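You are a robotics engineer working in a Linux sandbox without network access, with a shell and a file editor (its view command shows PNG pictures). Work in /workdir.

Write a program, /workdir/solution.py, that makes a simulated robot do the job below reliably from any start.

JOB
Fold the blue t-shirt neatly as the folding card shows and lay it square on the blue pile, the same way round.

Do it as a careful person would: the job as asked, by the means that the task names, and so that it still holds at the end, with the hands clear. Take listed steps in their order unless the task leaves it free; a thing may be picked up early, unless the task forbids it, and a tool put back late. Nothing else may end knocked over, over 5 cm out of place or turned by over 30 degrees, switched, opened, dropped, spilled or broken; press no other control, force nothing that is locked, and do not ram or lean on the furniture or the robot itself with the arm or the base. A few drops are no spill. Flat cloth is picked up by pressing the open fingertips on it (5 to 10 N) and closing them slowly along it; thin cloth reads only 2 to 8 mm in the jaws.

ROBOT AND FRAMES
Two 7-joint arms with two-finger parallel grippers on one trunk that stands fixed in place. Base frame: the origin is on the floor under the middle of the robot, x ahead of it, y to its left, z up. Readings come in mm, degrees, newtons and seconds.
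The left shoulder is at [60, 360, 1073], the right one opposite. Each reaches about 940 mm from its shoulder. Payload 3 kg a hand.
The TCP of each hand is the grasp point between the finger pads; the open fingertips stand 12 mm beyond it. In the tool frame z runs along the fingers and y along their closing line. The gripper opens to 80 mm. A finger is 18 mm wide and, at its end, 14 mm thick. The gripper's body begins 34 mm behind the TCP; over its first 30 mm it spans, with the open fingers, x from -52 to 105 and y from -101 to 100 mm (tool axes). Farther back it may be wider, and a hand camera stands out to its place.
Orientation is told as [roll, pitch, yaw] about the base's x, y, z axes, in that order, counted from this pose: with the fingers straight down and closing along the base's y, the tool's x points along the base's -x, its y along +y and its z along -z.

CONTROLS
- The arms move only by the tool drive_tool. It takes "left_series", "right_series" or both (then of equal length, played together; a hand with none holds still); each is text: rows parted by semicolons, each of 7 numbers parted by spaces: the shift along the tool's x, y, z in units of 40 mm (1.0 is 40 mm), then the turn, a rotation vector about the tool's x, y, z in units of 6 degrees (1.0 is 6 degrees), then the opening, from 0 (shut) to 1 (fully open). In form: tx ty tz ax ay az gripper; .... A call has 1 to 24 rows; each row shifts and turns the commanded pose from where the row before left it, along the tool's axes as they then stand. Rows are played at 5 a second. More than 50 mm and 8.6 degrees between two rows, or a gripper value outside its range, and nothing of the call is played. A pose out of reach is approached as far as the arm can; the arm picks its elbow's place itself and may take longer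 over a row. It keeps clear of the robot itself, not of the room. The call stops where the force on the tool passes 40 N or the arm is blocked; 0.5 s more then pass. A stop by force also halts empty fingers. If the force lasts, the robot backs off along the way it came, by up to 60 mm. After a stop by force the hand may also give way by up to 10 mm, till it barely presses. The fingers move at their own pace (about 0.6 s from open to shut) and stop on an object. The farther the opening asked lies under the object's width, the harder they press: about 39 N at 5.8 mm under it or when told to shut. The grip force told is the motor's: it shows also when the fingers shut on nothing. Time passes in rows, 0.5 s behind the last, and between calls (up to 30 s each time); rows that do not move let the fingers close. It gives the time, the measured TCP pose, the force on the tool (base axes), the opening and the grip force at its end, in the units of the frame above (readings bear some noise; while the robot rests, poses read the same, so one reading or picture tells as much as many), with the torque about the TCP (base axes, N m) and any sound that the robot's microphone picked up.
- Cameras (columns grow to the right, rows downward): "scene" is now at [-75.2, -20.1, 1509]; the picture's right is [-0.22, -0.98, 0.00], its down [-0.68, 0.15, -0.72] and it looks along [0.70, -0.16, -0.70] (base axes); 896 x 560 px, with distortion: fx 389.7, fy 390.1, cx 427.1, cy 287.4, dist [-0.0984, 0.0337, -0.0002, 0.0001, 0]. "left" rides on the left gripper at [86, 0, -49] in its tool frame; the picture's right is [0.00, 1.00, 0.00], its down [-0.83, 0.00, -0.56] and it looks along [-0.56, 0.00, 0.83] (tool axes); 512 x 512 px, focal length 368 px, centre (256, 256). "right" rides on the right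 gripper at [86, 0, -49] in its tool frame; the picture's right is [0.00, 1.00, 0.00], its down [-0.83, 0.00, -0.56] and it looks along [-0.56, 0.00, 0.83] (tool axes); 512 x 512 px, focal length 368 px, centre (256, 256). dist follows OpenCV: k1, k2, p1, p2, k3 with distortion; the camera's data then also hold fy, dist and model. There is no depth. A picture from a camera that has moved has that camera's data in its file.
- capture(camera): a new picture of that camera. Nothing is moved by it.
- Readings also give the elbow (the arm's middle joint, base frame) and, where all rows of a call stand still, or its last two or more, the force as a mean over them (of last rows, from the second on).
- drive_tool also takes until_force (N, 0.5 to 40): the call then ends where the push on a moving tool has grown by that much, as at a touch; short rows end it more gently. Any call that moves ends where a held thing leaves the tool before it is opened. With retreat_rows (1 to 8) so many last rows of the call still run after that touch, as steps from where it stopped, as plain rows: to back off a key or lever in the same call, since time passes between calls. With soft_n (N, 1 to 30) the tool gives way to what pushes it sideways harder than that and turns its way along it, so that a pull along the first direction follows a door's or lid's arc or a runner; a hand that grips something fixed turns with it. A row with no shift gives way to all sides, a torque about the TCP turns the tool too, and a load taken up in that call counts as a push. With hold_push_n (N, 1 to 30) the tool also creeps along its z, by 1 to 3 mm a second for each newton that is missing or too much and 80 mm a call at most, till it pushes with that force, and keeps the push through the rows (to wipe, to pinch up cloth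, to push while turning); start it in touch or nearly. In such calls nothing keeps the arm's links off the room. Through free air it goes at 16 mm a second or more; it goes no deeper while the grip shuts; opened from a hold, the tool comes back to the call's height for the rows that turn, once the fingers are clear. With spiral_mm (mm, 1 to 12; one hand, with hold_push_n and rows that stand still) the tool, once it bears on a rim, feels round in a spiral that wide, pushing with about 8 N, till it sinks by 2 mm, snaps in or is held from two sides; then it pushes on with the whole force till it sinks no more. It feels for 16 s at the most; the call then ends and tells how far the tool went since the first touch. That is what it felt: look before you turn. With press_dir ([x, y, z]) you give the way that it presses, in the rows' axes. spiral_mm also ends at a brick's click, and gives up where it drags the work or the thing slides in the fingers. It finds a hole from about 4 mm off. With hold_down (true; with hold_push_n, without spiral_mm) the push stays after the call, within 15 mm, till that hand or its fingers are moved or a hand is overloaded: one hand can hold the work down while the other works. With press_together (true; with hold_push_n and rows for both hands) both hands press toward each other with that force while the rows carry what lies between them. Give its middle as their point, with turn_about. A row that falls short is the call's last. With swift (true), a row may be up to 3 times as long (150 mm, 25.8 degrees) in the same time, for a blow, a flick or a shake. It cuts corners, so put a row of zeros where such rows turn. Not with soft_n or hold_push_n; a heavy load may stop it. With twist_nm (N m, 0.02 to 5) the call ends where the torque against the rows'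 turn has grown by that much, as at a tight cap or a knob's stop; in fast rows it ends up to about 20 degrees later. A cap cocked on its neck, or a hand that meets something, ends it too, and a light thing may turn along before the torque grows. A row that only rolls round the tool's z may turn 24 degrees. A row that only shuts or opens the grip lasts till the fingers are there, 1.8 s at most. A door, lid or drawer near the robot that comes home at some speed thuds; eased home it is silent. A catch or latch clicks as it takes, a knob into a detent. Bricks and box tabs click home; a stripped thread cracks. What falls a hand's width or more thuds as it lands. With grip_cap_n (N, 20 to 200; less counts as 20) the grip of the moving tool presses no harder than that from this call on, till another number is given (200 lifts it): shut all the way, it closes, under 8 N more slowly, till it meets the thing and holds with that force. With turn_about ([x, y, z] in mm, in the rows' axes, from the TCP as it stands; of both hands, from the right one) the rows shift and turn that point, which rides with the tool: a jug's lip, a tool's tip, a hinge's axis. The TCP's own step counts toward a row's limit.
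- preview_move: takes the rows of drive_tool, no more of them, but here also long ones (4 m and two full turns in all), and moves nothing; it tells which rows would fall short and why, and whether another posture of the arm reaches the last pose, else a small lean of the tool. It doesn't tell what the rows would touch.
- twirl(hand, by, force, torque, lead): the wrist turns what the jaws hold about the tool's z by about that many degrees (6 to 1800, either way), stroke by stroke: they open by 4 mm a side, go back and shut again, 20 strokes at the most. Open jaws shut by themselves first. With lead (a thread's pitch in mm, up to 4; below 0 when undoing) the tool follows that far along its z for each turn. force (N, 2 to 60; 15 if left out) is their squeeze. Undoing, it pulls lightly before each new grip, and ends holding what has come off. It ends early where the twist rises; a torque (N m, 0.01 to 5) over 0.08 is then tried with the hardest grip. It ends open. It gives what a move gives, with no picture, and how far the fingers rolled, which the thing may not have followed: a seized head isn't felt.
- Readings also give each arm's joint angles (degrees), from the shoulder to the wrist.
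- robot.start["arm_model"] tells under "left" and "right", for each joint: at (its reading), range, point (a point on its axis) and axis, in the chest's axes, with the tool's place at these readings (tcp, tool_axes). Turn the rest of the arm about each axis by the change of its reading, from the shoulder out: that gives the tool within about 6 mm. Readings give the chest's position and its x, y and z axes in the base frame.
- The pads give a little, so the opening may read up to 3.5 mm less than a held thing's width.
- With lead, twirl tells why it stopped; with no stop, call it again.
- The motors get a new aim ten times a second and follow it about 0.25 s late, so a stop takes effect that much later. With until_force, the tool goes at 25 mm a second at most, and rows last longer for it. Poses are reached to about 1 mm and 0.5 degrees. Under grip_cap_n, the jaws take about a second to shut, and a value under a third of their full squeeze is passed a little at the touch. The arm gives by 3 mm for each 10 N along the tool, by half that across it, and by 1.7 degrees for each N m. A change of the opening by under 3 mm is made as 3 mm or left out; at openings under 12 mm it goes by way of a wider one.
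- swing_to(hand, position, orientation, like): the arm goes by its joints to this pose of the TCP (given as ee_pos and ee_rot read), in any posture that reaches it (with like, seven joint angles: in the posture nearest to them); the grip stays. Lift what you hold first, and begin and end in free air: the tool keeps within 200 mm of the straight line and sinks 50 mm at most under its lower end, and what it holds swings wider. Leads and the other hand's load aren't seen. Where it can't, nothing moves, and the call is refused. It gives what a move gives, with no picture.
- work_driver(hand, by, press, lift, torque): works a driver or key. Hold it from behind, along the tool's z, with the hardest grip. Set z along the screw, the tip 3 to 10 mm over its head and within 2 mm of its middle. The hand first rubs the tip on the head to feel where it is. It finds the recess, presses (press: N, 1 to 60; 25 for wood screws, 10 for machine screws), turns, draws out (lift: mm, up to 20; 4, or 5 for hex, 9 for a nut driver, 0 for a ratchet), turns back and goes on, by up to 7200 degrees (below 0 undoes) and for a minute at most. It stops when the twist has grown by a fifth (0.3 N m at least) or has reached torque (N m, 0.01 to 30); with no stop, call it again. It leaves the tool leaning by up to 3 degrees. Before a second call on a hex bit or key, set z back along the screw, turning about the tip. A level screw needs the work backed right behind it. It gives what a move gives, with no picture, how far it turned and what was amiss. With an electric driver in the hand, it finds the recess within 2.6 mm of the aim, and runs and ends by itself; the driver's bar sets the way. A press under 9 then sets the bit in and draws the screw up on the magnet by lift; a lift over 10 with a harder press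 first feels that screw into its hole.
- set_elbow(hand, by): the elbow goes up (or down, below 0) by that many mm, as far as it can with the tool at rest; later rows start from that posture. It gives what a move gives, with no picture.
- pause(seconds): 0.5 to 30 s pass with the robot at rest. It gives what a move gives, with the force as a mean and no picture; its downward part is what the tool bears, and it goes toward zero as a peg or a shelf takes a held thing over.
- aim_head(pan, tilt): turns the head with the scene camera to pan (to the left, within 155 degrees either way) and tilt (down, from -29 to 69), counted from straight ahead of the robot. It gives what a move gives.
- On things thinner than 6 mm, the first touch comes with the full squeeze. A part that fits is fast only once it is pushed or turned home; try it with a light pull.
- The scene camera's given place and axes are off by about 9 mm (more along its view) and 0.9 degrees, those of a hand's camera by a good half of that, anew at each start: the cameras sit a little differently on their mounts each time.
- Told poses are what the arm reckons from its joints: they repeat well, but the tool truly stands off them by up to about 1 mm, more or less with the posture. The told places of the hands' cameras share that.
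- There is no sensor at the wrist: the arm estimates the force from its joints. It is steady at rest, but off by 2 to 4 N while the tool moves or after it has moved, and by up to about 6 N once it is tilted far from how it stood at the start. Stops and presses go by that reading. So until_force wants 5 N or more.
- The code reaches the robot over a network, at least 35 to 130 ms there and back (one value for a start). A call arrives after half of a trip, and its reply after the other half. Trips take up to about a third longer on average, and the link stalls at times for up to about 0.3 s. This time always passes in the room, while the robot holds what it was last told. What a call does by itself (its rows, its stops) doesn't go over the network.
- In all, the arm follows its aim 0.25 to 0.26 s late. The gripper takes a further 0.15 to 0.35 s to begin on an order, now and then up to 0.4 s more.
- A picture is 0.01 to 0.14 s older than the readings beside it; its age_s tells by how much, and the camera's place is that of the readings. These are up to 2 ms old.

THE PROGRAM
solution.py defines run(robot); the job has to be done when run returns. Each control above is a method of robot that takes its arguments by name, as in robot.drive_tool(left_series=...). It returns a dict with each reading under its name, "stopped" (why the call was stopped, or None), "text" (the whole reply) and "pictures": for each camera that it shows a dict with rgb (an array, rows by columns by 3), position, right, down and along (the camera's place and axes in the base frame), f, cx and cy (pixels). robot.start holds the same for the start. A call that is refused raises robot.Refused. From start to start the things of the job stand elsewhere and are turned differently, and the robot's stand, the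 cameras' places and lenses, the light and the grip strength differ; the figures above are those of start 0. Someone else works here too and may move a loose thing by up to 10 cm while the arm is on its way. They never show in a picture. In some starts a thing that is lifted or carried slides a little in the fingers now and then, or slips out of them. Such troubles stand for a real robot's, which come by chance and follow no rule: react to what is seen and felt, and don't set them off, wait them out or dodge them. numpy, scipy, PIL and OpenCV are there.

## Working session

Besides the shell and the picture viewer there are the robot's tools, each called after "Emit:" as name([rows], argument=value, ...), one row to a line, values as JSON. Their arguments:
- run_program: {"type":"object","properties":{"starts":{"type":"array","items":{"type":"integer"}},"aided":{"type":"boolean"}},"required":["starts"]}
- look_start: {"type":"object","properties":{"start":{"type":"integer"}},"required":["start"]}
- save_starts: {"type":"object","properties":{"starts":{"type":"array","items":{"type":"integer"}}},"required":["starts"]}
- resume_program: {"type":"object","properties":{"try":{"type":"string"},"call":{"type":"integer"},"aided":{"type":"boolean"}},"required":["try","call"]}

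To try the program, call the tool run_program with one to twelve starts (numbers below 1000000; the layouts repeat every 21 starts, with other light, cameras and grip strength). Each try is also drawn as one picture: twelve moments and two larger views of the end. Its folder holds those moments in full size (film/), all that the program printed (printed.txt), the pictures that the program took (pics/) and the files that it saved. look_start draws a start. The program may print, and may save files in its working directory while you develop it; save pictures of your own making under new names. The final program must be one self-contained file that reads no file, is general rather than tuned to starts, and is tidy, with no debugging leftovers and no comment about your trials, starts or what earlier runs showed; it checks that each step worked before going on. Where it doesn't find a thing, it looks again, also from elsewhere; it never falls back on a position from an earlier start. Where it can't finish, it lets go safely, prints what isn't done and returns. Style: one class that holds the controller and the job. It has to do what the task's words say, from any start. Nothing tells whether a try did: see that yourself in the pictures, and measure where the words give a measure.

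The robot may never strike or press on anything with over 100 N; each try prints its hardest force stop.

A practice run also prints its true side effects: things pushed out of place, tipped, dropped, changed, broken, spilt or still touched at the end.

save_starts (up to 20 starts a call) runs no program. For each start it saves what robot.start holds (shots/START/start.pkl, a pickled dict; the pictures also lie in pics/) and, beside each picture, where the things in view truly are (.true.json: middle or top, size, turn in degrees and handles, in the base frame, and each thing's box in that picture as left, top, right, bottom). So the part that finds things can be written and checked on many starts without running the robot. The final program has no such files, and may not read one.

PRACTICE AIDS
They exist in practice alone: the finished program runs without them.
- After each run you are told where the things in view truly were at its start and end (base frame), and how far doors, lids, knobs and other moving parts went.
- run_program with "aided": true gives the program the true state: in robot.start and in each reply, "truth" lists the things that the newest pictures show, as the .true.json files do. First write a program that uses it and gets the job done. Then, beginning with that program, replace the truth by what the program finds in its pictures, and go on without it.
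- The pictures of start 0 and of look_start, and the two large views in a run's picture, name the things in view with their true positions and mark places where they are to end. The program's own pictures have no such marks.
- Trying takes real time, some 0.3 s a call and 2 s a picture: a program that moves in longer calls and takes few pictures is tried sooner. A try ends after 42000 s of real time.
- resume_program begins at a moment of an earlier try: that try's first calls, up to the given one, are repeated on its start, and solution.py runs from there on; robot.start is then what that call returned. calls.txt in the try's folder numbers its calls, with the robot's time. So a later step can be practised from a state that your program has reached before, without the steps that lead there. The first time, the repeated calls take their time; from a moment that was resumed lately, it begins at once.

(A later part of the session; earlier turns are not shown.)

View /workdir/pics/a.jpg

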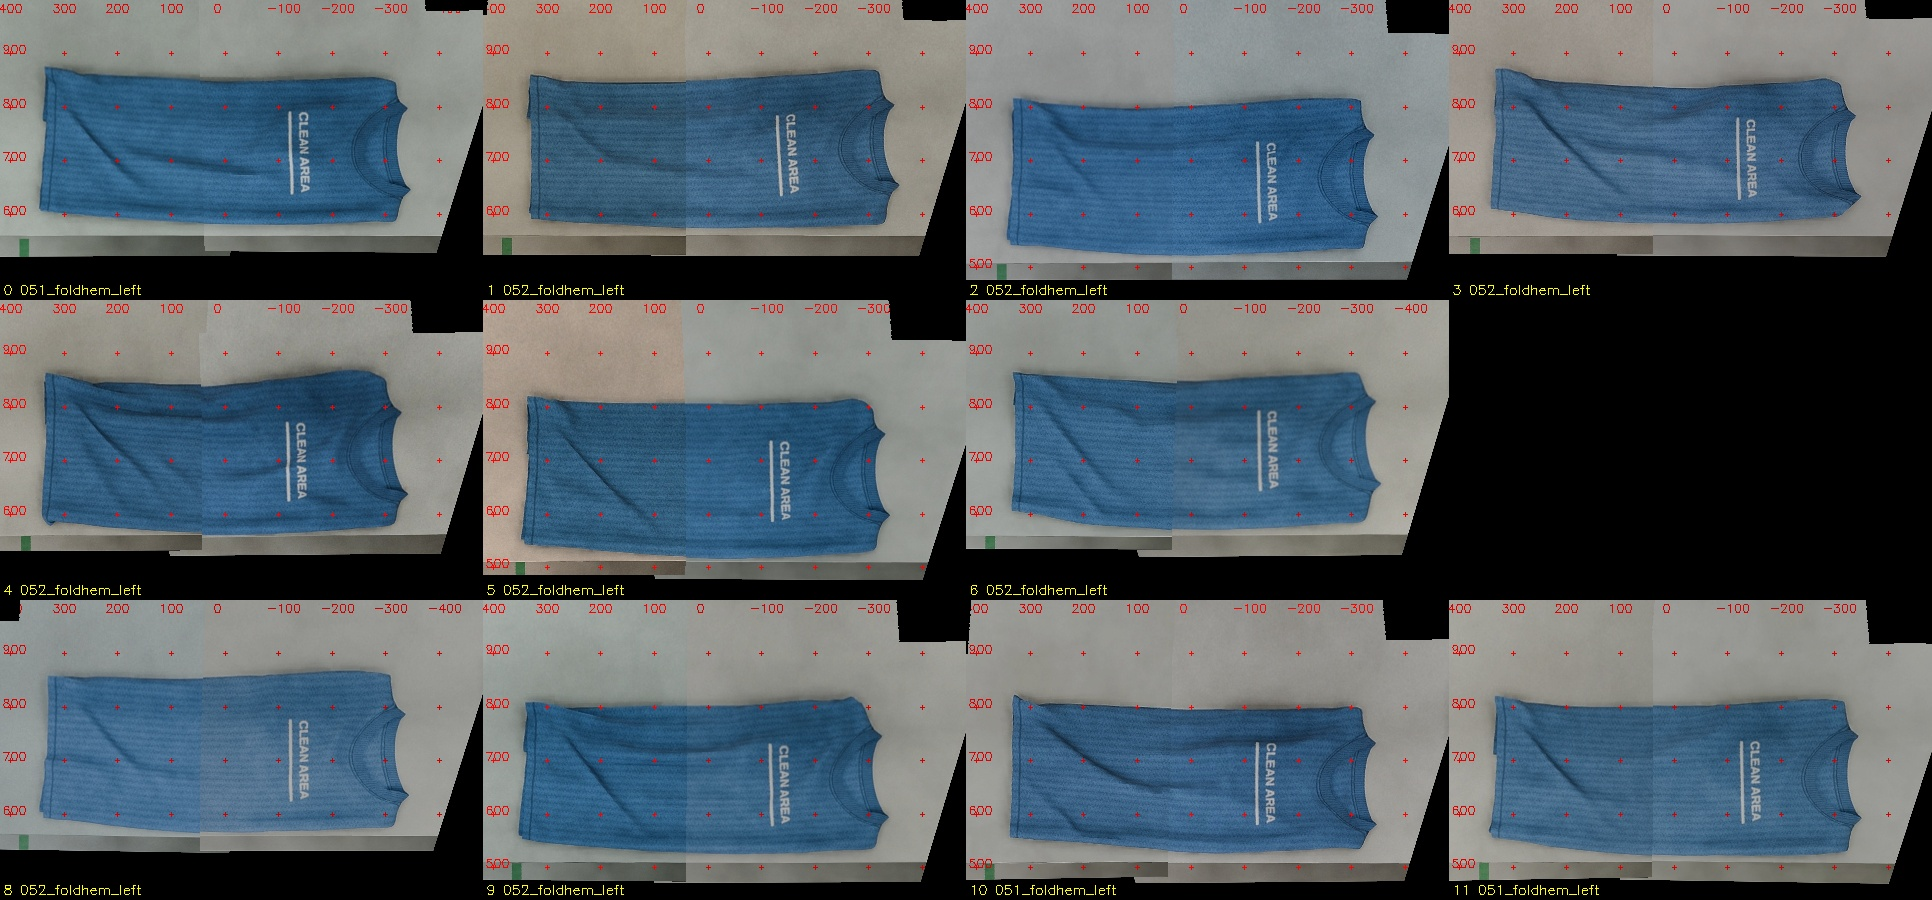

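View /workdir/pics/b.jpg

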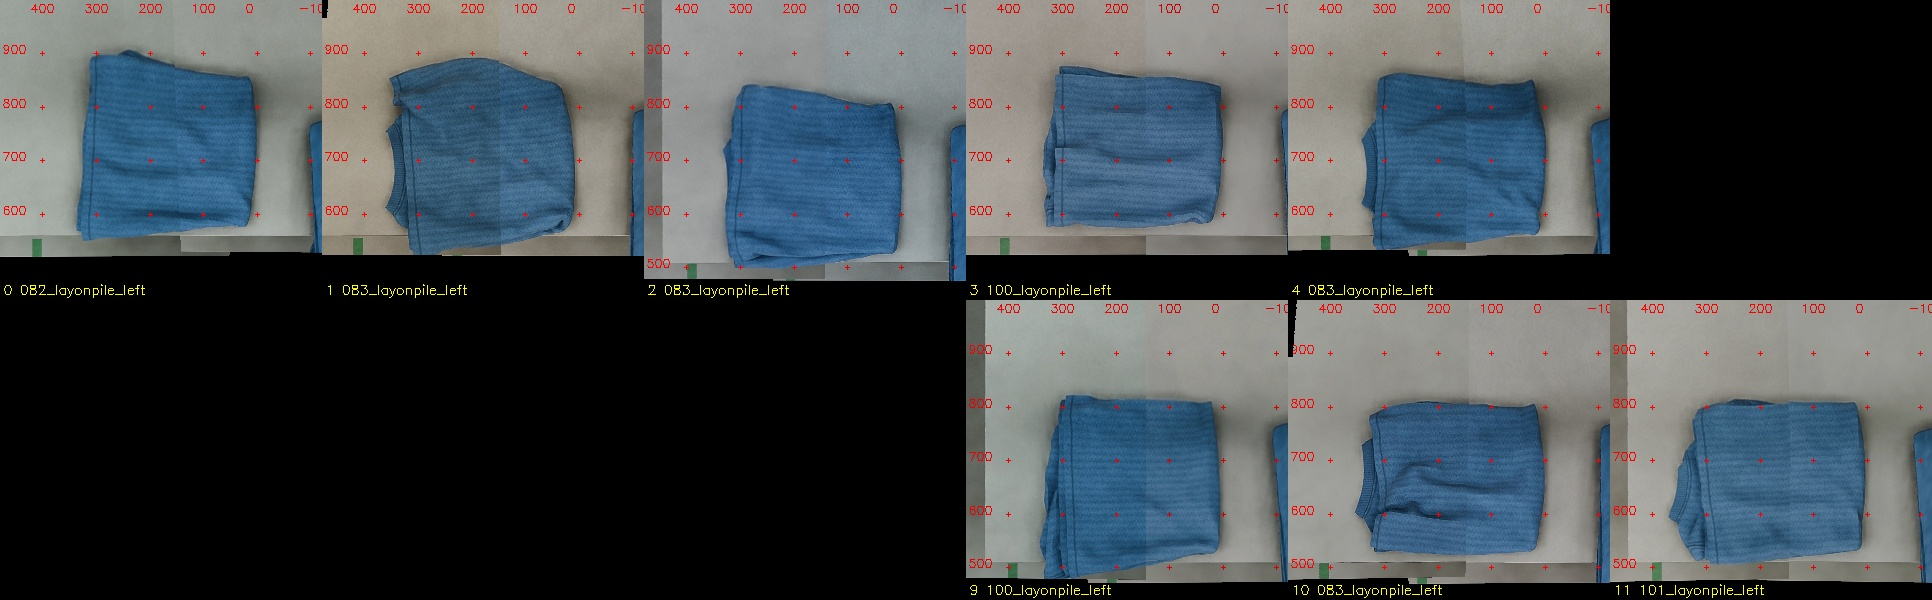

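View /workdir/pics/c.jpg

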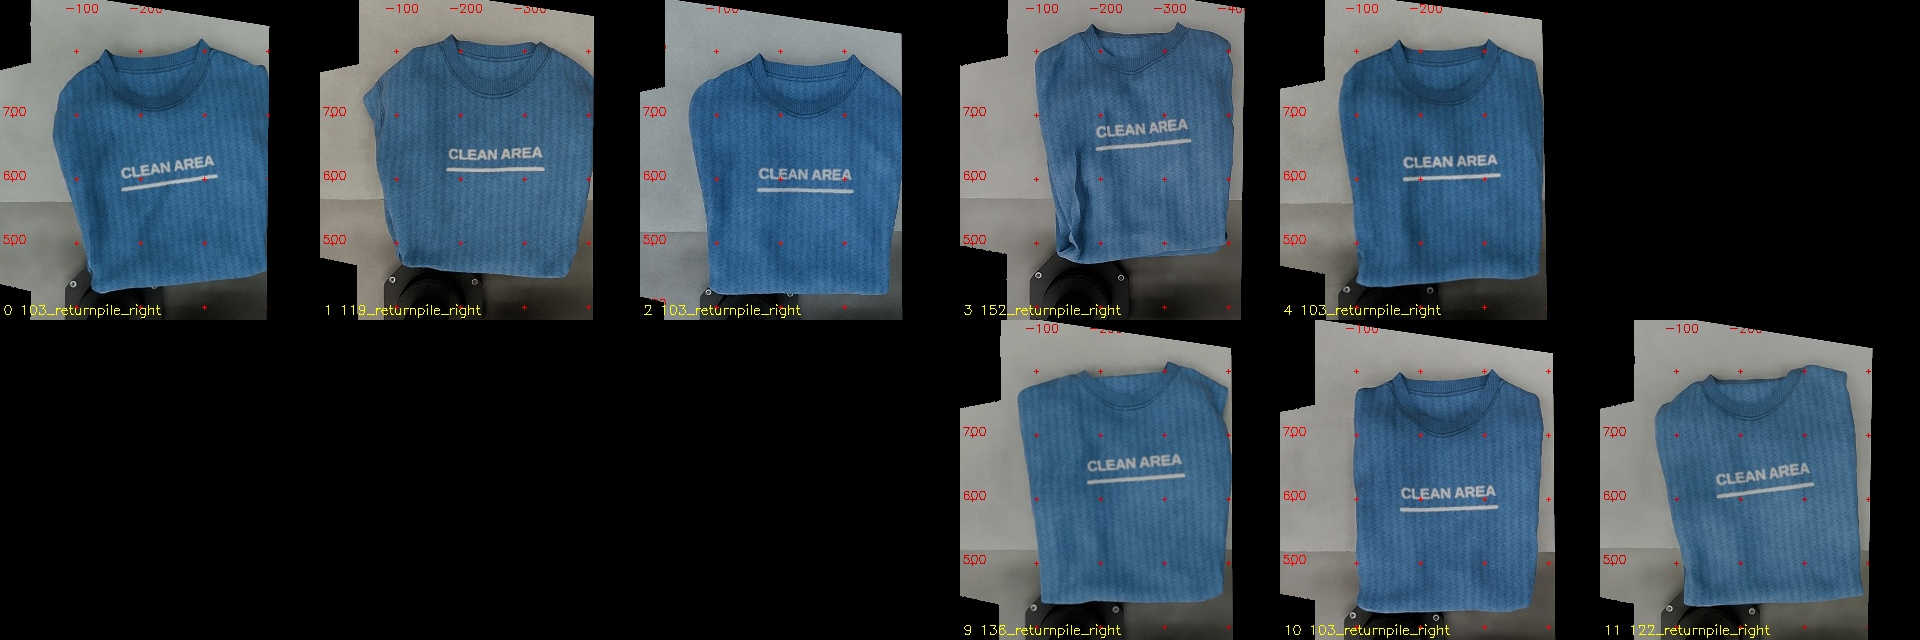

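```bash
cd /workdir; cat dev/sol.py | sed -n 420,800p
```

```text
        y = self.middle(self.heap)[1]
        near = self.heap[:, 0].min()
        spots = {h: self.at((near, y + 190 * SIDE[h]), 0) for h in HANDS}
        self.move(**{h: [self.camera_pose(h, spots[h], 380, self.attitude(0, -30)), ()] for h in HANDS})
        pictures = [self.look(h) for h in HANDS]
        self.heap = self.outlines([*pictures, self.overview], self.at((near + 130, y), 12), (220, 340))[0]
        edges = []
        for picture, spot in zip(pictures, spots.values()):
            plane = self.grid(spot - (90, 0, 0), (130, 150))
            pixels = self.project(picture, plane)
            light = cv2.remap(np.log(picture["rgb"].sum(2, dtype=np.float32) + 30), pixels, None, cv2.INTER_LINEAR)
            cloth = cv2.remap(self.blue(picture), pixels, None, cv2.INTER_LINEAR) > 0
            light = cv2.GaussianBlur(light, (9, 3), 0)
            rise = (light[6:] - light[:-6]) * (cv2.dilate(cloth.astype(np.uint8), np.ones((13, 5)))[3:-3] == 0)
            edges.append(plane[3 + np.percentile(rise, 40, axis=1).argmax(), 0, 0])
        self.edge = np.mean(edges)

    def feel_table(self):
        spot = (self.edge + 90, self.heap[:, 1].max() + 150)
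        self.move(left=[(self.at(spot, 160), self.attitude(0)), (self.at(spot, 40),)])
        self.move(left=(self.at(spot, -15),), step=5, turn=8, until_force=6)
        if not self.state["stopped"]:
            raise self.Failed("the table top was not felt")
        self.table = self.measured("left")[0][2] - FINGERTIP
        self.move(left=(self.at(spot, 160),))

    def find_pile(self):
        """Look straight down on the pile and measure its top."""
        axes = self.attitude(90, 22, -90)
        pictures = []
        for aside in (-70, 0):
            eye = self.at(self.pile[0] + (aside - 15, 0), 450)
            self.move(right=[(eye - axes @ CAMERA_IN_TOOL, axes, 1.0), ()])
            pictures.insert(0, self.look("right"))
        centre = self.at(self.pile[0], 40)
        tracks = self.track(pictures, centre)
        centre[2] = np.median(self.triangulate(pictures, tracks)[0][:, 2]) if len(tracks) > 3 else centre[2]
        self.pile_face = centre[2]
        things = self.outlines(pictures[:1], centre, (270, 220), least=50000)
        if not things:
            raise self.Failed("the pile was not found")
        self.pile = self.box(things[0], 0)

    def view_shirt(self, height, y=(170, -230)):
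        """The shirt's outline at that height over the table, from both hand cameras."""
        axes = self.attitude(0, -8)
        self.move(**{h: [(self.at((self.edge + 30, v), 440) - axes @ CAMERA_IN_TOOL, axes, 1.0), ()]
                     for h, v in zip(HANDS, y)})
        for h in HANDS:
            self.relax(h)
        self.pictures = [self.look(h) for h in HANDS]
        right = self.pile[0][1] + self.pile[3] / 2 + 25
        centre = self.at((self.edge + 220, (right + 480) / 2), height)
        things = self.outlines(self.pictures, centre, (320, (480 - right) / 2))
        if not things:
            raise self.Failed("the shirt was not found")
        return things[0]

    # ------------------------------------------------------------- the job

    def level_grip(self, hand, xy, yaw, toward, lean=0, most=21):
        """Fingertips on the table at xy, leant about their closing line as far as the reach needs."""
        axes = self.pose(hand, self.at(xy, 20), yaw, lean, toward, most=most, spare=0)[1]
        fingers = axes[:, 2]
        return self.at(xy, 9 * np.hypot(*fingers[:2])) - FINGERTIP * fingers, axes

    @staticmethod
    def profile(outline, azimuth, step=5.0):
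        """Points along the near (180) or far (0) side of an outline, from right to left."""
        sign = np.cos(np.radians(azimuth))
        y = np.arange(outline[:, 1].min() + step, outline[:, 1].max() - step, step)
        return np.array([(sign * (sign * outline[abs(outline[:, 1] - v) <= 3, 0]).max(), v) for v in y])

    @staticmethod
    def line(points):
        """The first coordinate where the second is 0, and the slope, of the line that most points lie on."""
        x, y = np.transpose(points)
        return least_squares(lambda k: k[0] + k[1] * y - x, np.polyfit(y, x, 1)[::-1], loss="cauchy", f_scale=3).x

    def find_side(self):
        """The topmost hem corner, the tip of the cuff on the same side, and how the heap is turned."""
        near = self.profile(self.heap, 180)
        near = near[near[:, 1] < near[-1, 1] - 110]
        notch = np.argmax(near[4:, 0] - near[:-4, 0])
        turn = -np.degrees(np.arctan(self.line(near[notch + 6:])[1]))
        rough = self.farthest(self.heap[self.heap[:, 1] > near[-1, 1]], turn + 12), near[notch] + (0, 8)
        poses = (self.camera_pose("left", self.at(rough[0] - (25, 10), 10), 230, self.attitude(-70, 12, 70)),
                 self.camera_pose("right", self.at(rough[1] + (10, -10), 10), 230, self.attitude(0, -25)))
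        self.move(**{h: [pose, ()] for h, pose in zip(HANDS, poses)})
        close = [self.outlines([self.look(h)], self.at(xy, z), (45, 45), least=500)
                 for h, xy, z in zip(HANDS, rough, (15, 10))]
        if not all(close):
            return None
        tips = self.farthest(close[0][0], turn + 12), self.farthest(close[1][0], turn + 135)
        return (*tips, turn) if np.abs(np.subtract(tips, rough)).max() < 40 else None

    def take_side(self):
        """Pinch the hem corner and the cuff that belong to one side of the shirt."""
        for deeper in (0, 2, 4, 4):
            side = self.found = self.find_side()
            if side is None:
                self.survey()
                self.find_front_edge()
                continue
            corner, cuff, turn = side
            out, left = self.heading(turn)[:2], self.heading(turn + 90)[:2]
            for yaw in turn + np.arange(-105, -50, 5):
                hem = self.level_grip("left", corner - (8 + deeper) * out - 22 * left, yaw, yaw)
                if self.overreach("left", *hem) < 3:
                    break
            sleeve = self.level_grip("right", cuff + (9 + deeper) * out - 17 * left, turn - 15, turn - 15)
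            if self.pinch({"left": hem, "right": sleeve}, 10, 0.38):
                return
        raise self.Failed("the hem corner and the cuff could not be picked up")

    def side_pose(self, x, height, lean, skew=0.0):
        """The cuff at that x and height, the hem corner farther out by the skew."""
        span = np.sqrt(545 ** 2 - skew ** 2)
        y = 290 - 0.2 * min(height, 540)
        return {"left": self.pose("left", self.at((x + skew, y), height), -90, lean, 0, spare=10),
                "right": self.pose("right", self.at((x, y - span), height), 90, lean, 0, spare=10)}

    def spread(self):
        """Lift the shirt by its side and lay it face down, from the far side toward the robot."""
        spine = max(self.edge + 165, 725)
        first = {h: (self.aim[h][0] + 90 * UP,) for h in HANDS}
        half = {"left": self.pose("left", self.at((700, 190), 350), -80, 15),
                "right": self.pose("right", self.at((640, -250), 370), 50, 15)}
        self.follow([first, half] + [self.side_pose(640, 750, 45)] * 3, step=80)
        self.note("hanging")
        way = [(700, 740, 47), (760, 725, 52), (815, 700, 57), (860, 650, 60), (890, 585, 60), (895, 520, 58),
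               (850, 465, 55, 55), (spine + 65, 405, 50, 112)]
        way += [(spine - 335 + height, height, height / 8, 112) for height in (330, 255, 180, 110)]
        way += [(spine - 290, 60, 3, 112), (spine - 338, 36, 0, 112)]
        self.follow([self.side_pose(*point) for point in way], step=140)
        self.note("spread")

    def fold_near_side(self):
        """Carry the side that is held over the back, the cuff in a wider arc than the hem corner."""
        arcs = {"left": (self.p.get("hem_radius", 86), 55, 0), "right": (self.p.get("cuff_radius", 212), 148, 35)}
        self.follow([{h: (self.at(self.aim[h][0][:2] + (radius * (1 - np.cos(a)), 0), 28 + height * np.sin(a)),
                          self.attitude(turn * a / np.pi - 90 * SIDE[h]))
                      for h, (radius, height, turn) in arcs.items()}
                     for a in np.radians((40, 70, 105, 145, 180))], step=70)
        self.let_go(0, self.p.get("near_sweep", 0))

    def take_folded_side(self):
        """Pinch the folded near side at the hem and at the shoulder."""
        opening = 0.45
        for deeper in (0, 3, 6):
            side = self.profile(self.view_shirt(6, (190, -200)), 180, 2)
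            self.note("viewed")
            x, slope = self.line(side[30:-10])
            along = side[side[:, 0] < x + slope * side[:, 1] + 12]
            ends = {"left": along[-1, 1] - 22 - deeper, "right": along[0, 1] + 22 + deeper}
            if not 520 < ends["left"] - ends["right"] < 680:
                continue
            spots = {h: (side[abs(side[:, 1] - y) < 10, 0].min() + 40 * opening - 4 + deeper, y) for h, y in ends.items()}
            self.found = spots
            if self.pinch({h: self.level_grip(h, spots[h], -90 * SIDE[h], 0) for h in HANDS}, 12, opening):
                return
        raise self.Failed("the shirt did not come to lie spread, with one side folded in")

    def fold_far_side(self):
        """Lift the shirt by its folded side and lay its body down over the other side."""
        self.take_folded_side()
        left, right = (self.aim[h][0] for h in HANDS)
        span, middle = np.linalg.norm(left - right), (left[1] + right[1]) / 2
        goal = 312 - span / 2

        def both(x, height, lean, y, stretch, sag=0.0):
            return {h: self.pose(h, self.at((x, y + SIDE[h] * (span + stretch) / 2), height - sag * (h == "left")),
                                 -90 * SIDE[h], lean, 0, spare=10) for h in HANDS}

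        taut = self.p.get("stretch", 38)
        way = [(left[0] + 10, 70, 0, middle, 5), (left[0] + 110, 240, 15, middle, 15),
               (800, 440, 40, (middle + goal) / 2, 25), (870, 530, 55, goal, taut)]
        self.follow([both(*point) for point in way], step=70)
        self.note("peeled")
        back, top, sag, out = (self.p.get(k, v) for k, v in (("back", 55), ("top", 265), ("sag", 10), ("out", 274)))
        way = [(885, 520, 55, 0), (self.edge + 96, 380, 30, sag)] + [(self.edge - back, top, 10, sag)] * 2
        self.follow([both(x, height, lean, goal, taut, low) for x, height, lean, low in way], step=45, turn=12)
        self.note("dragged back")
        way = [(0, top - 8, taut, sag), (0.3, 225, taut, sag), (0.57, 165, taut), (0.81, 92, taut), (0.94, 45, 24), (1, 26, 12), (1, 26, 12)]
        self.follow([both(self.edge + s * out, height, 0, goal, *rest) for s, height, *rest in way], step=52, turn=12)
        self.note("laid")
        self.let_go(0, 30)

    def take_across(self, middle, turn, width, inset, thickness, least, roll=0.0):
        """Pinch all layers at two spots on a line that runs away from the robot, the near hand leant back."""
        opening = self.p.get("open", 0.8)
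        half = width / 2 - inset
        spots = {h: middle + SIDE[h] * half * self.heading(turn)[:2] for h in HANDS}
        lean = np.degrees(np.arcsin(np.clip((spots["right"][0] - 470) / 287, 0.35, 0.62)))
        grips = {"left": self.level_grip("left", spots["left"], turn - 180, turn),
                 "right": self.level_grip("right", spots["right"], turn, turn, lean)}
        tip = Rotation.from_rotvec(roll * self.heading(turn), degrees=True).as_matrix()
        grips = {h: (position, tip @ axes) for h, (position, axes) in grips.items()}
        self.found = spots, turn, width, lean
        far, near = grips["left"][0], grips["right"][0]
        self.move(left=[(far + (-60, 120, 240), self.attitude(-90), opening), (far + 80 * UP, grips["left"][1])],
                  right=[(near + (0, -300, 240), None, opening), (near + (0, -240, 90), grips["right"][1])])
        self.move(step=60, right=(near + 70 * UP,))
        if not self.pinch(grips, thickness, opening, least, 49):
            self.part_hands()
            return False
        back = Rotation.from_euler("z", -turn, degrees=True).as_matrix()
        self.grasp = {h: (np.array([SIDE[h] * half, 0, 0]), back @ tip.T @ grips[h][1]) for h in HANDS}
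        return True

    def fold_pose(self, middle, turn, tips, twist=0.0):
        """Both hands on a fold whose middle is given, turned about the vertical and each tipped about the fold."""
        spin = Rotation.from_euler("z", turn, degrees=True).as_matrix()
        poses = {}
        for h, tip in zip(HANDS, tips):
            offset, axes = self.grasp[h]
            axes = spin @ Rotation.from_euler("yx", (twist * (h == "left"), -tip), degrees=True).as_matrix() @ axes
            lip = middle + spin @ offset
            axes = self.within_reach(h, lip - FINGERTIP * axes[:, 2], axes, spare=8)
            poses[h] = lip - FINGERTIP * axes[:, 2], axes
        return poses

    def part_hands(self):
        self.move(step=80, left=(self.aim["left"][0] + (-20, 160, 90),), right=(self.aim["right"][0] + (0, -160, 90),))
        self.move(left=((500, 450, 1100), self.attitude(-80)), right=(self.aim["right"][0] + (60, -120, 60), self.attitude(45)))
        self.relax("right")

    def fold_hem(self):
        """Lift the shirt across its middle, so that the hem comes to the collar, and lay it face down."""
        for attempt in range(3):
            outline = self.view_shirt(10, (230, -150))
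            self.note("viewed")
            near, far = self.profile(outline, 180), self.profile(outline, 0)
            y = outline[:, 1].min() + self.p.get("length", 376)
            turn = -np.degrees(np.arctan(self.line((near + far)[16:-4] / 2)[1]))
            here = abs(near[:, 1] - y) < 60
            edges = np.median(near[here, 0]), np.median(far[here, 0])
            x = np.mean(edges)
            if self.take_across(np.array([x, y]), turn, np.ptp(edges), self.p.get("inset", 45), 14, (5, 3, 0.7)[attempt]):
                break
        else:
            raise self.Failed("the middle of the shirt could not be picked up")
        twist = self.p.get("twist", 0)

        def both(y, height, aloft):
            tip = aloft * np.interp(y, (100, 330), (14, 27))
            return self.fold_pose(self.at((x, y), height), turn * (height < 100) * aloft, (tip, -tip), twist * aloft)

        way = ((y, 55, 0.4), (y, 190, 1), (y + 30, 290, 1), (y + 120, 360, 1), (350, 378, 1), (365, 385, 1), (365, 385, 1))
        self.follow([both(*point) for point in way], step=50)
        self.note("lifted")
        turn = 0
        way = ((358, 375, 1), (335, 340, 1), (295, 295, 1), (190, 190, 1), (105, 95, 0.8), (62, 45, 0.3), (40, 25, 0), (40, 25, 0))
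        self.follow([both(*point) for point in way], step=50)
        self.note("laid")
        self.let_go(-90, 30)

    def fetch_pile(self):
        """Press on the pile's top and slide it to where both hands reach over it."""
        self.part_hands()
        self.find_pile()
        self.home = self.pile
        goal = np.array([max(self.edge + 65, 600), self.p.get("pile_y", -232)])
        for _ in range(3):
            start, top = self.pile[0], self.pile_face + FINGERTIP - self.table
            self.move(right=[(self.at(start, top + 70), self.attitude(45), 1.0), (self.at(start, top + 20),)])
            self.move(right=(self.at(start, top - 25),), step=5, turn=8, until_force=6)
            self.pile_top = self.measured("right")[0][2] - FINGERTIP
            self.play({"right": [(*self.aim["right"], 1.0)] * 2}, hold_push_n=self.p.get("press", 14))
            way = [(self.aim["right"][0] + (*(goal + (0, 12) - start) * t, 0),) for t in (0.025, 1)]
            self.move(right=way, step=35, turn=8, hold_push_n=self.p.get("press", 14))
            self.note("dragged")
            self.move(right=(self.aim["right"][0] + 100 * UP,))
            self.pile = goal, *self.pile[1:]
            self.find_pile()
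            self.found = self.home, self.pile
            if np.abs(self.pile[0] - goal).max() < 20:
                return
        raise self.Failed("the pile could not be brought within reach")

    def take_packet(self):
        """Pinch the folded shirt at the fold that lies opposite its collar."""
        for attempt in range(3):
            outline = self.view_shirt(14, (290, 0))
            self.note("viewed")
            end = outline[abs(outline[:, 1] - outline[:, 1].min() - 55) < 25, 0]
            middle = (end.min() + end.max()) / 2
            sides = np.median(end[end < middle]), np.median(end[end > middle])
            x = np.mean(sides)
            fold = outline[(abs(outline[:, 0] - x) < 100) & (outline[:, 1] < outline[:, 1].min() + 80)]
            y, slope = self.line((fold - (x, 0))[:, ::-1])
            turn = np.degrees(np.arctan(slope))
            spot = np.array([x, y + 40 * self.p.get("open", 0.8) - 4])
            if self.take_across(spot, turn, np.ptp(sides), self.p.get("inset2", 45), 20, (5, 3, 0.7)[attempt], self.p.get("roll", 0)):
                return spot, turn
        raise self.Failed("the folded shirt could not be picked up")

    def lay_on_pile(self):
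        """Lift the folded shirt, swing it round and lay it face up on the pile, collar first."""
        spot, turn = self.take_packet()
        twist = self.p.get("twist", 0)
        way = ((0, 60, 0.4), (30, 190, 1), (50, 300, 1), (50, 380, 1))
        self.follow([self.fold_pose(self.at(spot + (0, s), height), turn, (14 * t, -14 * t), twist * t) for s, height, t in way], step=45)
        self.note("lifted")
        centre = np.array([*self.pile[0], self.pile_top])
        along, across = self.heading(self.pile[1]), self.pile[1] + 90
        start, over = self.at(spot + (0, 50), 380), centre + 90 * along + 390 * UP
        way = ((0, 0.2, 0.25, -10), (0.1, 0.7, 0.5, -5), (0.3, 1, 0.75, 0), (0.6, 1, 1, 5), (1, 1, 1, 10))
        self.follow([self.fold_pose(start + (over - start) * (t, t, z), turn + (across - turn) * swung, (14 + 18 * t, tip), twist)
                     for t, z, swung, tip in way], step=45, turn=12)
        self.note("carried")
        end, last = self.p.get("end", -150), self.p.get("last", 20)
        way = [(s, 375 + (200 - s) / 8, 28 + s / 16, 10 + s / 16) for s in (125, 160, 200)] + [(192, 350, 40, 20)]
        way += [(172 + (end + 50 - 172) * t, 315 - 245 * t, 40 - (40 - last) * t, 15 + (last - 15) * t * t) for t in np.linspace(0, 1, 7)]
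        way += [(end + 18, 38, last, last)] + [(end, 24, last, last)] * 2
        self.follow([self.fold_pose(centre + s * along + z * UP, across, tips, twist * min(1, z / 200)) for s, z, *tips in way], step=140)
        self.note("laid")
        self.let_go(across + 90, 30)

    def return_pile(self):
        """Push the pile by its left face back to where it was found."""
        self.move(left=((500, 450, 1100), self.attitude(-80)), right=(self.aim["right"][0] + (140, 0, 120), self.attitude(90)))
        self.relax("right")
        self.inspect()
        for _ in range(3):
            (centre, turn, _, width), way = self.pile, self.home[0] - self.pile[0]
            along, inward = self.heading(turn), self.heading(turn - 90)
            way = np.array([*way, 0])
            if way @ inward < 20:
                return
            aside = np.clip(-(way @ along) / max(way @ inward, 1) * width / 2, -90, 90)
            lean = self.p.get("push_lean", 25)
            axes = self.attitude(turn + 90, lean, turn - 90)
            tips = self.at(centre, 4 + 9 * np.sin(np.radians(lean))) + aside * along - (width / 2 + 8) * inward
            touch = tips - FINGERTIP * axes[:, 2]
            clear = touch - 35 * inward
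            self.move(right=[(clear + 150 * UP, axes, 1.0), (clear + 40 * UP,), (clear + 12 * UP,), ()])
            self.move(right=[(clear + 8 * inward,), (touch - 12 * inward,)], step=15)
            self.note("beside")
            try:
                self.move(right=[(touch,), (touch + 0.03 * way,), (touch + 0.09 * way,), (touch + 0.97 * way,), (touch + way,)], step=self.p.get("push_step", 25))
            except self.Failed:
                pass
            self.note("pushed")
            now = self.measured("right")[0]
            self.move(right=[(now - 30 * inward + 4 * UP,), (now - 45 * inward + 150 * UP,)], step=60)
            self.pile = centre + (now - touch)[:2], *self.pile[1:]
            self.inspect()
            self.pile = self.stack[0], self.stack[1], *self.pile[2:]
        raise self.Failed("the pile is not back in its place")

    def inspect(self):
        pile = self.pile
        self.find_pile()
        self.stack, self.pile = self.pile, pile
        self.found = self.stack
```

```bash
cd /workdir; cat dev/hook.py dev/r12.py; cat dev/l.sh; ls runs | tail -15
```

```text
import os, time, pickle, traceback
RUN = os.getcwd()
START = int(RUN.split('start')[-1].split('_')[0]) if 'start' in RUN else 0
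class Spy:
    def __init__(s, robot): s.r = robot; s.start = robot.start; s.Refused = robot.Refused; s.n = 0; s.truth = robot.start.get('truth')
    def __getattr__(s, name):
        def f(**kw):
            out = getattr(s.r, name)(**kw); s.n += 1
            if out.get('truth'): s.truth = out['truth']
            return out
        return f
class Dev(ShirtFolder):
    shots = ('hanging', 'spread', 'peeled', 'dragged back', 'lifted', 'carried', 'laid')
    def log(s, text): open('log.txt', 'a').write(text+'\n')
    def note(s, tag):
        if tag in s.shots: s.tag = tag; s.look('scene')
        if tag in ('carried', 'touched down', 'laid') and s.p.get('watch'): s.tag = tag; s.look('left')
        if tag == 'pinched':
            for h in HANDS:
                if s.opening[h] == 0: s.tag = tag; s.look(h)
        l = s.state; t = [t for t in (s.robot.truth or []) if t.get('name') == 'blue t-shirt']
        i = lambda v: str(np.round(v).astype(int).tolist()).replace(' ', '')
        x = '%d %s t%.1f L%s w%.1f R%s w%.1f' % (s.robot.n, tag, l['time'], i(l['left_ee_pos']), l['left_grip_width'], i(l['right_ee_pos']), l['right_grip_width'])
        if s.p.get('joints'): x += ' J%s%s' % (i(l['left_joint angles']), i(l['right_joint angles']))
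        if tag in ('hanging', 'peeled', 'stretched', 'lifted'): x += ' F%s%s' % (i(l['left_force']), i(l['right_force']))
        if tag in ('pressed', 'pinched'): x += ' F%.0f,%.0f' % (l['left_force'][2], l['right_force'][2])
        elif t and tag != 'over': x += ' own%s neck%s o%.2f top%d' % (i(t[0]['own_corners']), i(t[0]['neck']), t[0]['lies_open'], t[0]['top_z']) + (' box'+i(t[0]['corners']) if tag.startswith('==') else '')
        if tag in ('dragged', 'pushed', 'beside', '== fetch_pile', '== return_pile', '== final', '== find_pile', '== lay_on_pile'):
            x += ' F%s ' % i(l['right_force']) + ' '.join('%s%s/%s' % (t['name'][:12], i(t.get('centre', t.get('top', t.get('middle', 0)))), t.get('yaw')) for t in (s.robot.truth or []) if t.get('name') != 'blue t-shirt')
        s.log(x+' @'+time.strftime('%H:%M'))
        s.save()
    def save(s):
        pickle.dump({k: v for k, v in s.__dict__.items() if k not in ('robot', 'state', 'pictures', 'overview')}, open('state%03d.pkl' % s.robot.n, 'wb'))
    def send(s, rows, **o):
        super().send(rows, **o)
        if not o and (s.miss(rows, -1) > 12 or s.state['stopped']):
            s.log('   SHORT call %d %s %s' % (s.robot.n, {h: (np.round(r[-1][0]).tolist(), np.round(s.measured(h)[0]).tolist()) for h, r in rows.items()}, str(s.state['stopped'])+' | '.join(l for l in s.state['text'].split('\n') if 'row' in l or 'short' in l)[:300]))
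    def look(s, camera):
        p = super().look(camera); os.makedirs('v', exist_ok=True)
        name = 'v/%03d_%s_%s' % (s.robot.n, getattr(s, 'tag', 'x').replace(' ', ''), camera); s.tag = getattr(s, 'stage', 'x')
        cv2.imwrite(name+'.jpg', p['rgb'][..., ::-1], [cv2.IMWRITE_JPEG_QUALITY, 96])
        pickle.dump({k: (np.packbits(v) if k == 'free' else v) for k, v in p.items() if k != 'rgb'}, open(name+'.cam', 'wb'))
        return p
    def stages(s, *names):
        try:
            for n in names:
                s.tag = s.stage = n.replace('_', ''); s.found = None; getattr(s, n)(); s.note('== '+n)
                if s.found is not None: s.log('   found '+repr(s.found).replace('array', '').replace('np.float64', '').replace('\n', ''))
        except Exception:
            s.log(traceback.format_exc())
        if 'find_pile' in names:
            s.log('pile %s top %s edge %s table %s mount %s' % tuple(getattr(s, k, None) for k in ('pile', 'pile_top', 'edge', 'table', 'mount')))
    def final(s):
        for lean, z in ((22, 480), (-20, 200)):
            axes = s.attitude(90, lean, -90) if lean > 0 else s.attitude(90, 20, 90) 
            eye = s.at(s.pile[0] + (-30, 0), z) if lean > 0 else s.at(s.pile[0] + (-60, -330), z)
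            if lean < 0: axes = s.attitude(0, 25, 0); eye = s.at(s.pile[0] + (-380, 0), 200)
            s.move(right=[(eye - axes @ CAMERA_IN_TOOL, axes, 1.0), ()]); s.look('right')
    def watch(s):
        s.p['watch'] = dict(left=[((620, 400, 1080), s.attitude(-45, 20, -60)), ((720, 120, 1020), s.attitude(-90, 45, -90))])
    def restore(s, run, n):
        s.__dict__.update(pickle.load(open('/workdir/runs/%s/state%03d.pkl' % (run, n), 'rb'))); s.robot.n = n
np.set_printoptions(precision=1, suppress=True, legacy='1.25')
def run(robot):
    s = Dev(Spy(robot)); k=START%12; s.p['joints']=1; s.shots=('lifted','carried')
    order=[0,2,1,5,3,7,4,9,6,10,8,11].index(k); j=order//2
    inset=[32,45,58][j%3]
    s.p.update(inset=inset,inset2=inset,twist=[0,12][j//3],roll=[0,6][(order+j)%2],top=[265,280][(order+j//3)%2],back=[55,70][j%2],
               push_lean=[25,18][(order//3)%2],press=[14,20][order%2],last=[20,8][(j+order//6)%2])
    s.log(str(s.p))
    s.stages('survey','calibrate','find_front_edge','feel_table','take_side','spread','fold_near_side','fold_far_side','fold_hem','fetch_pile','lay_on_pile','return_pile','final')
    s.log('edge %s table %s'%(s.edge,s.table))
#!/bin/bash
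# l.sh runglob regex : filtered logs
for d in $(ls -d runs/$1* | sort -V); do echo "-- ${d#runs/}"; grep -E "$2" $d/log.txt | sed -e "${3:-s/ own\[.*//}" | cut -c1-${W:-250}; done
026_start7
026_start8
026_start9
027_start0
027_start1
027_start10
027_start11
027_start2
027_start3
027_start4
027_start5
027_start6
027_start7
027_start8
027_start9
```

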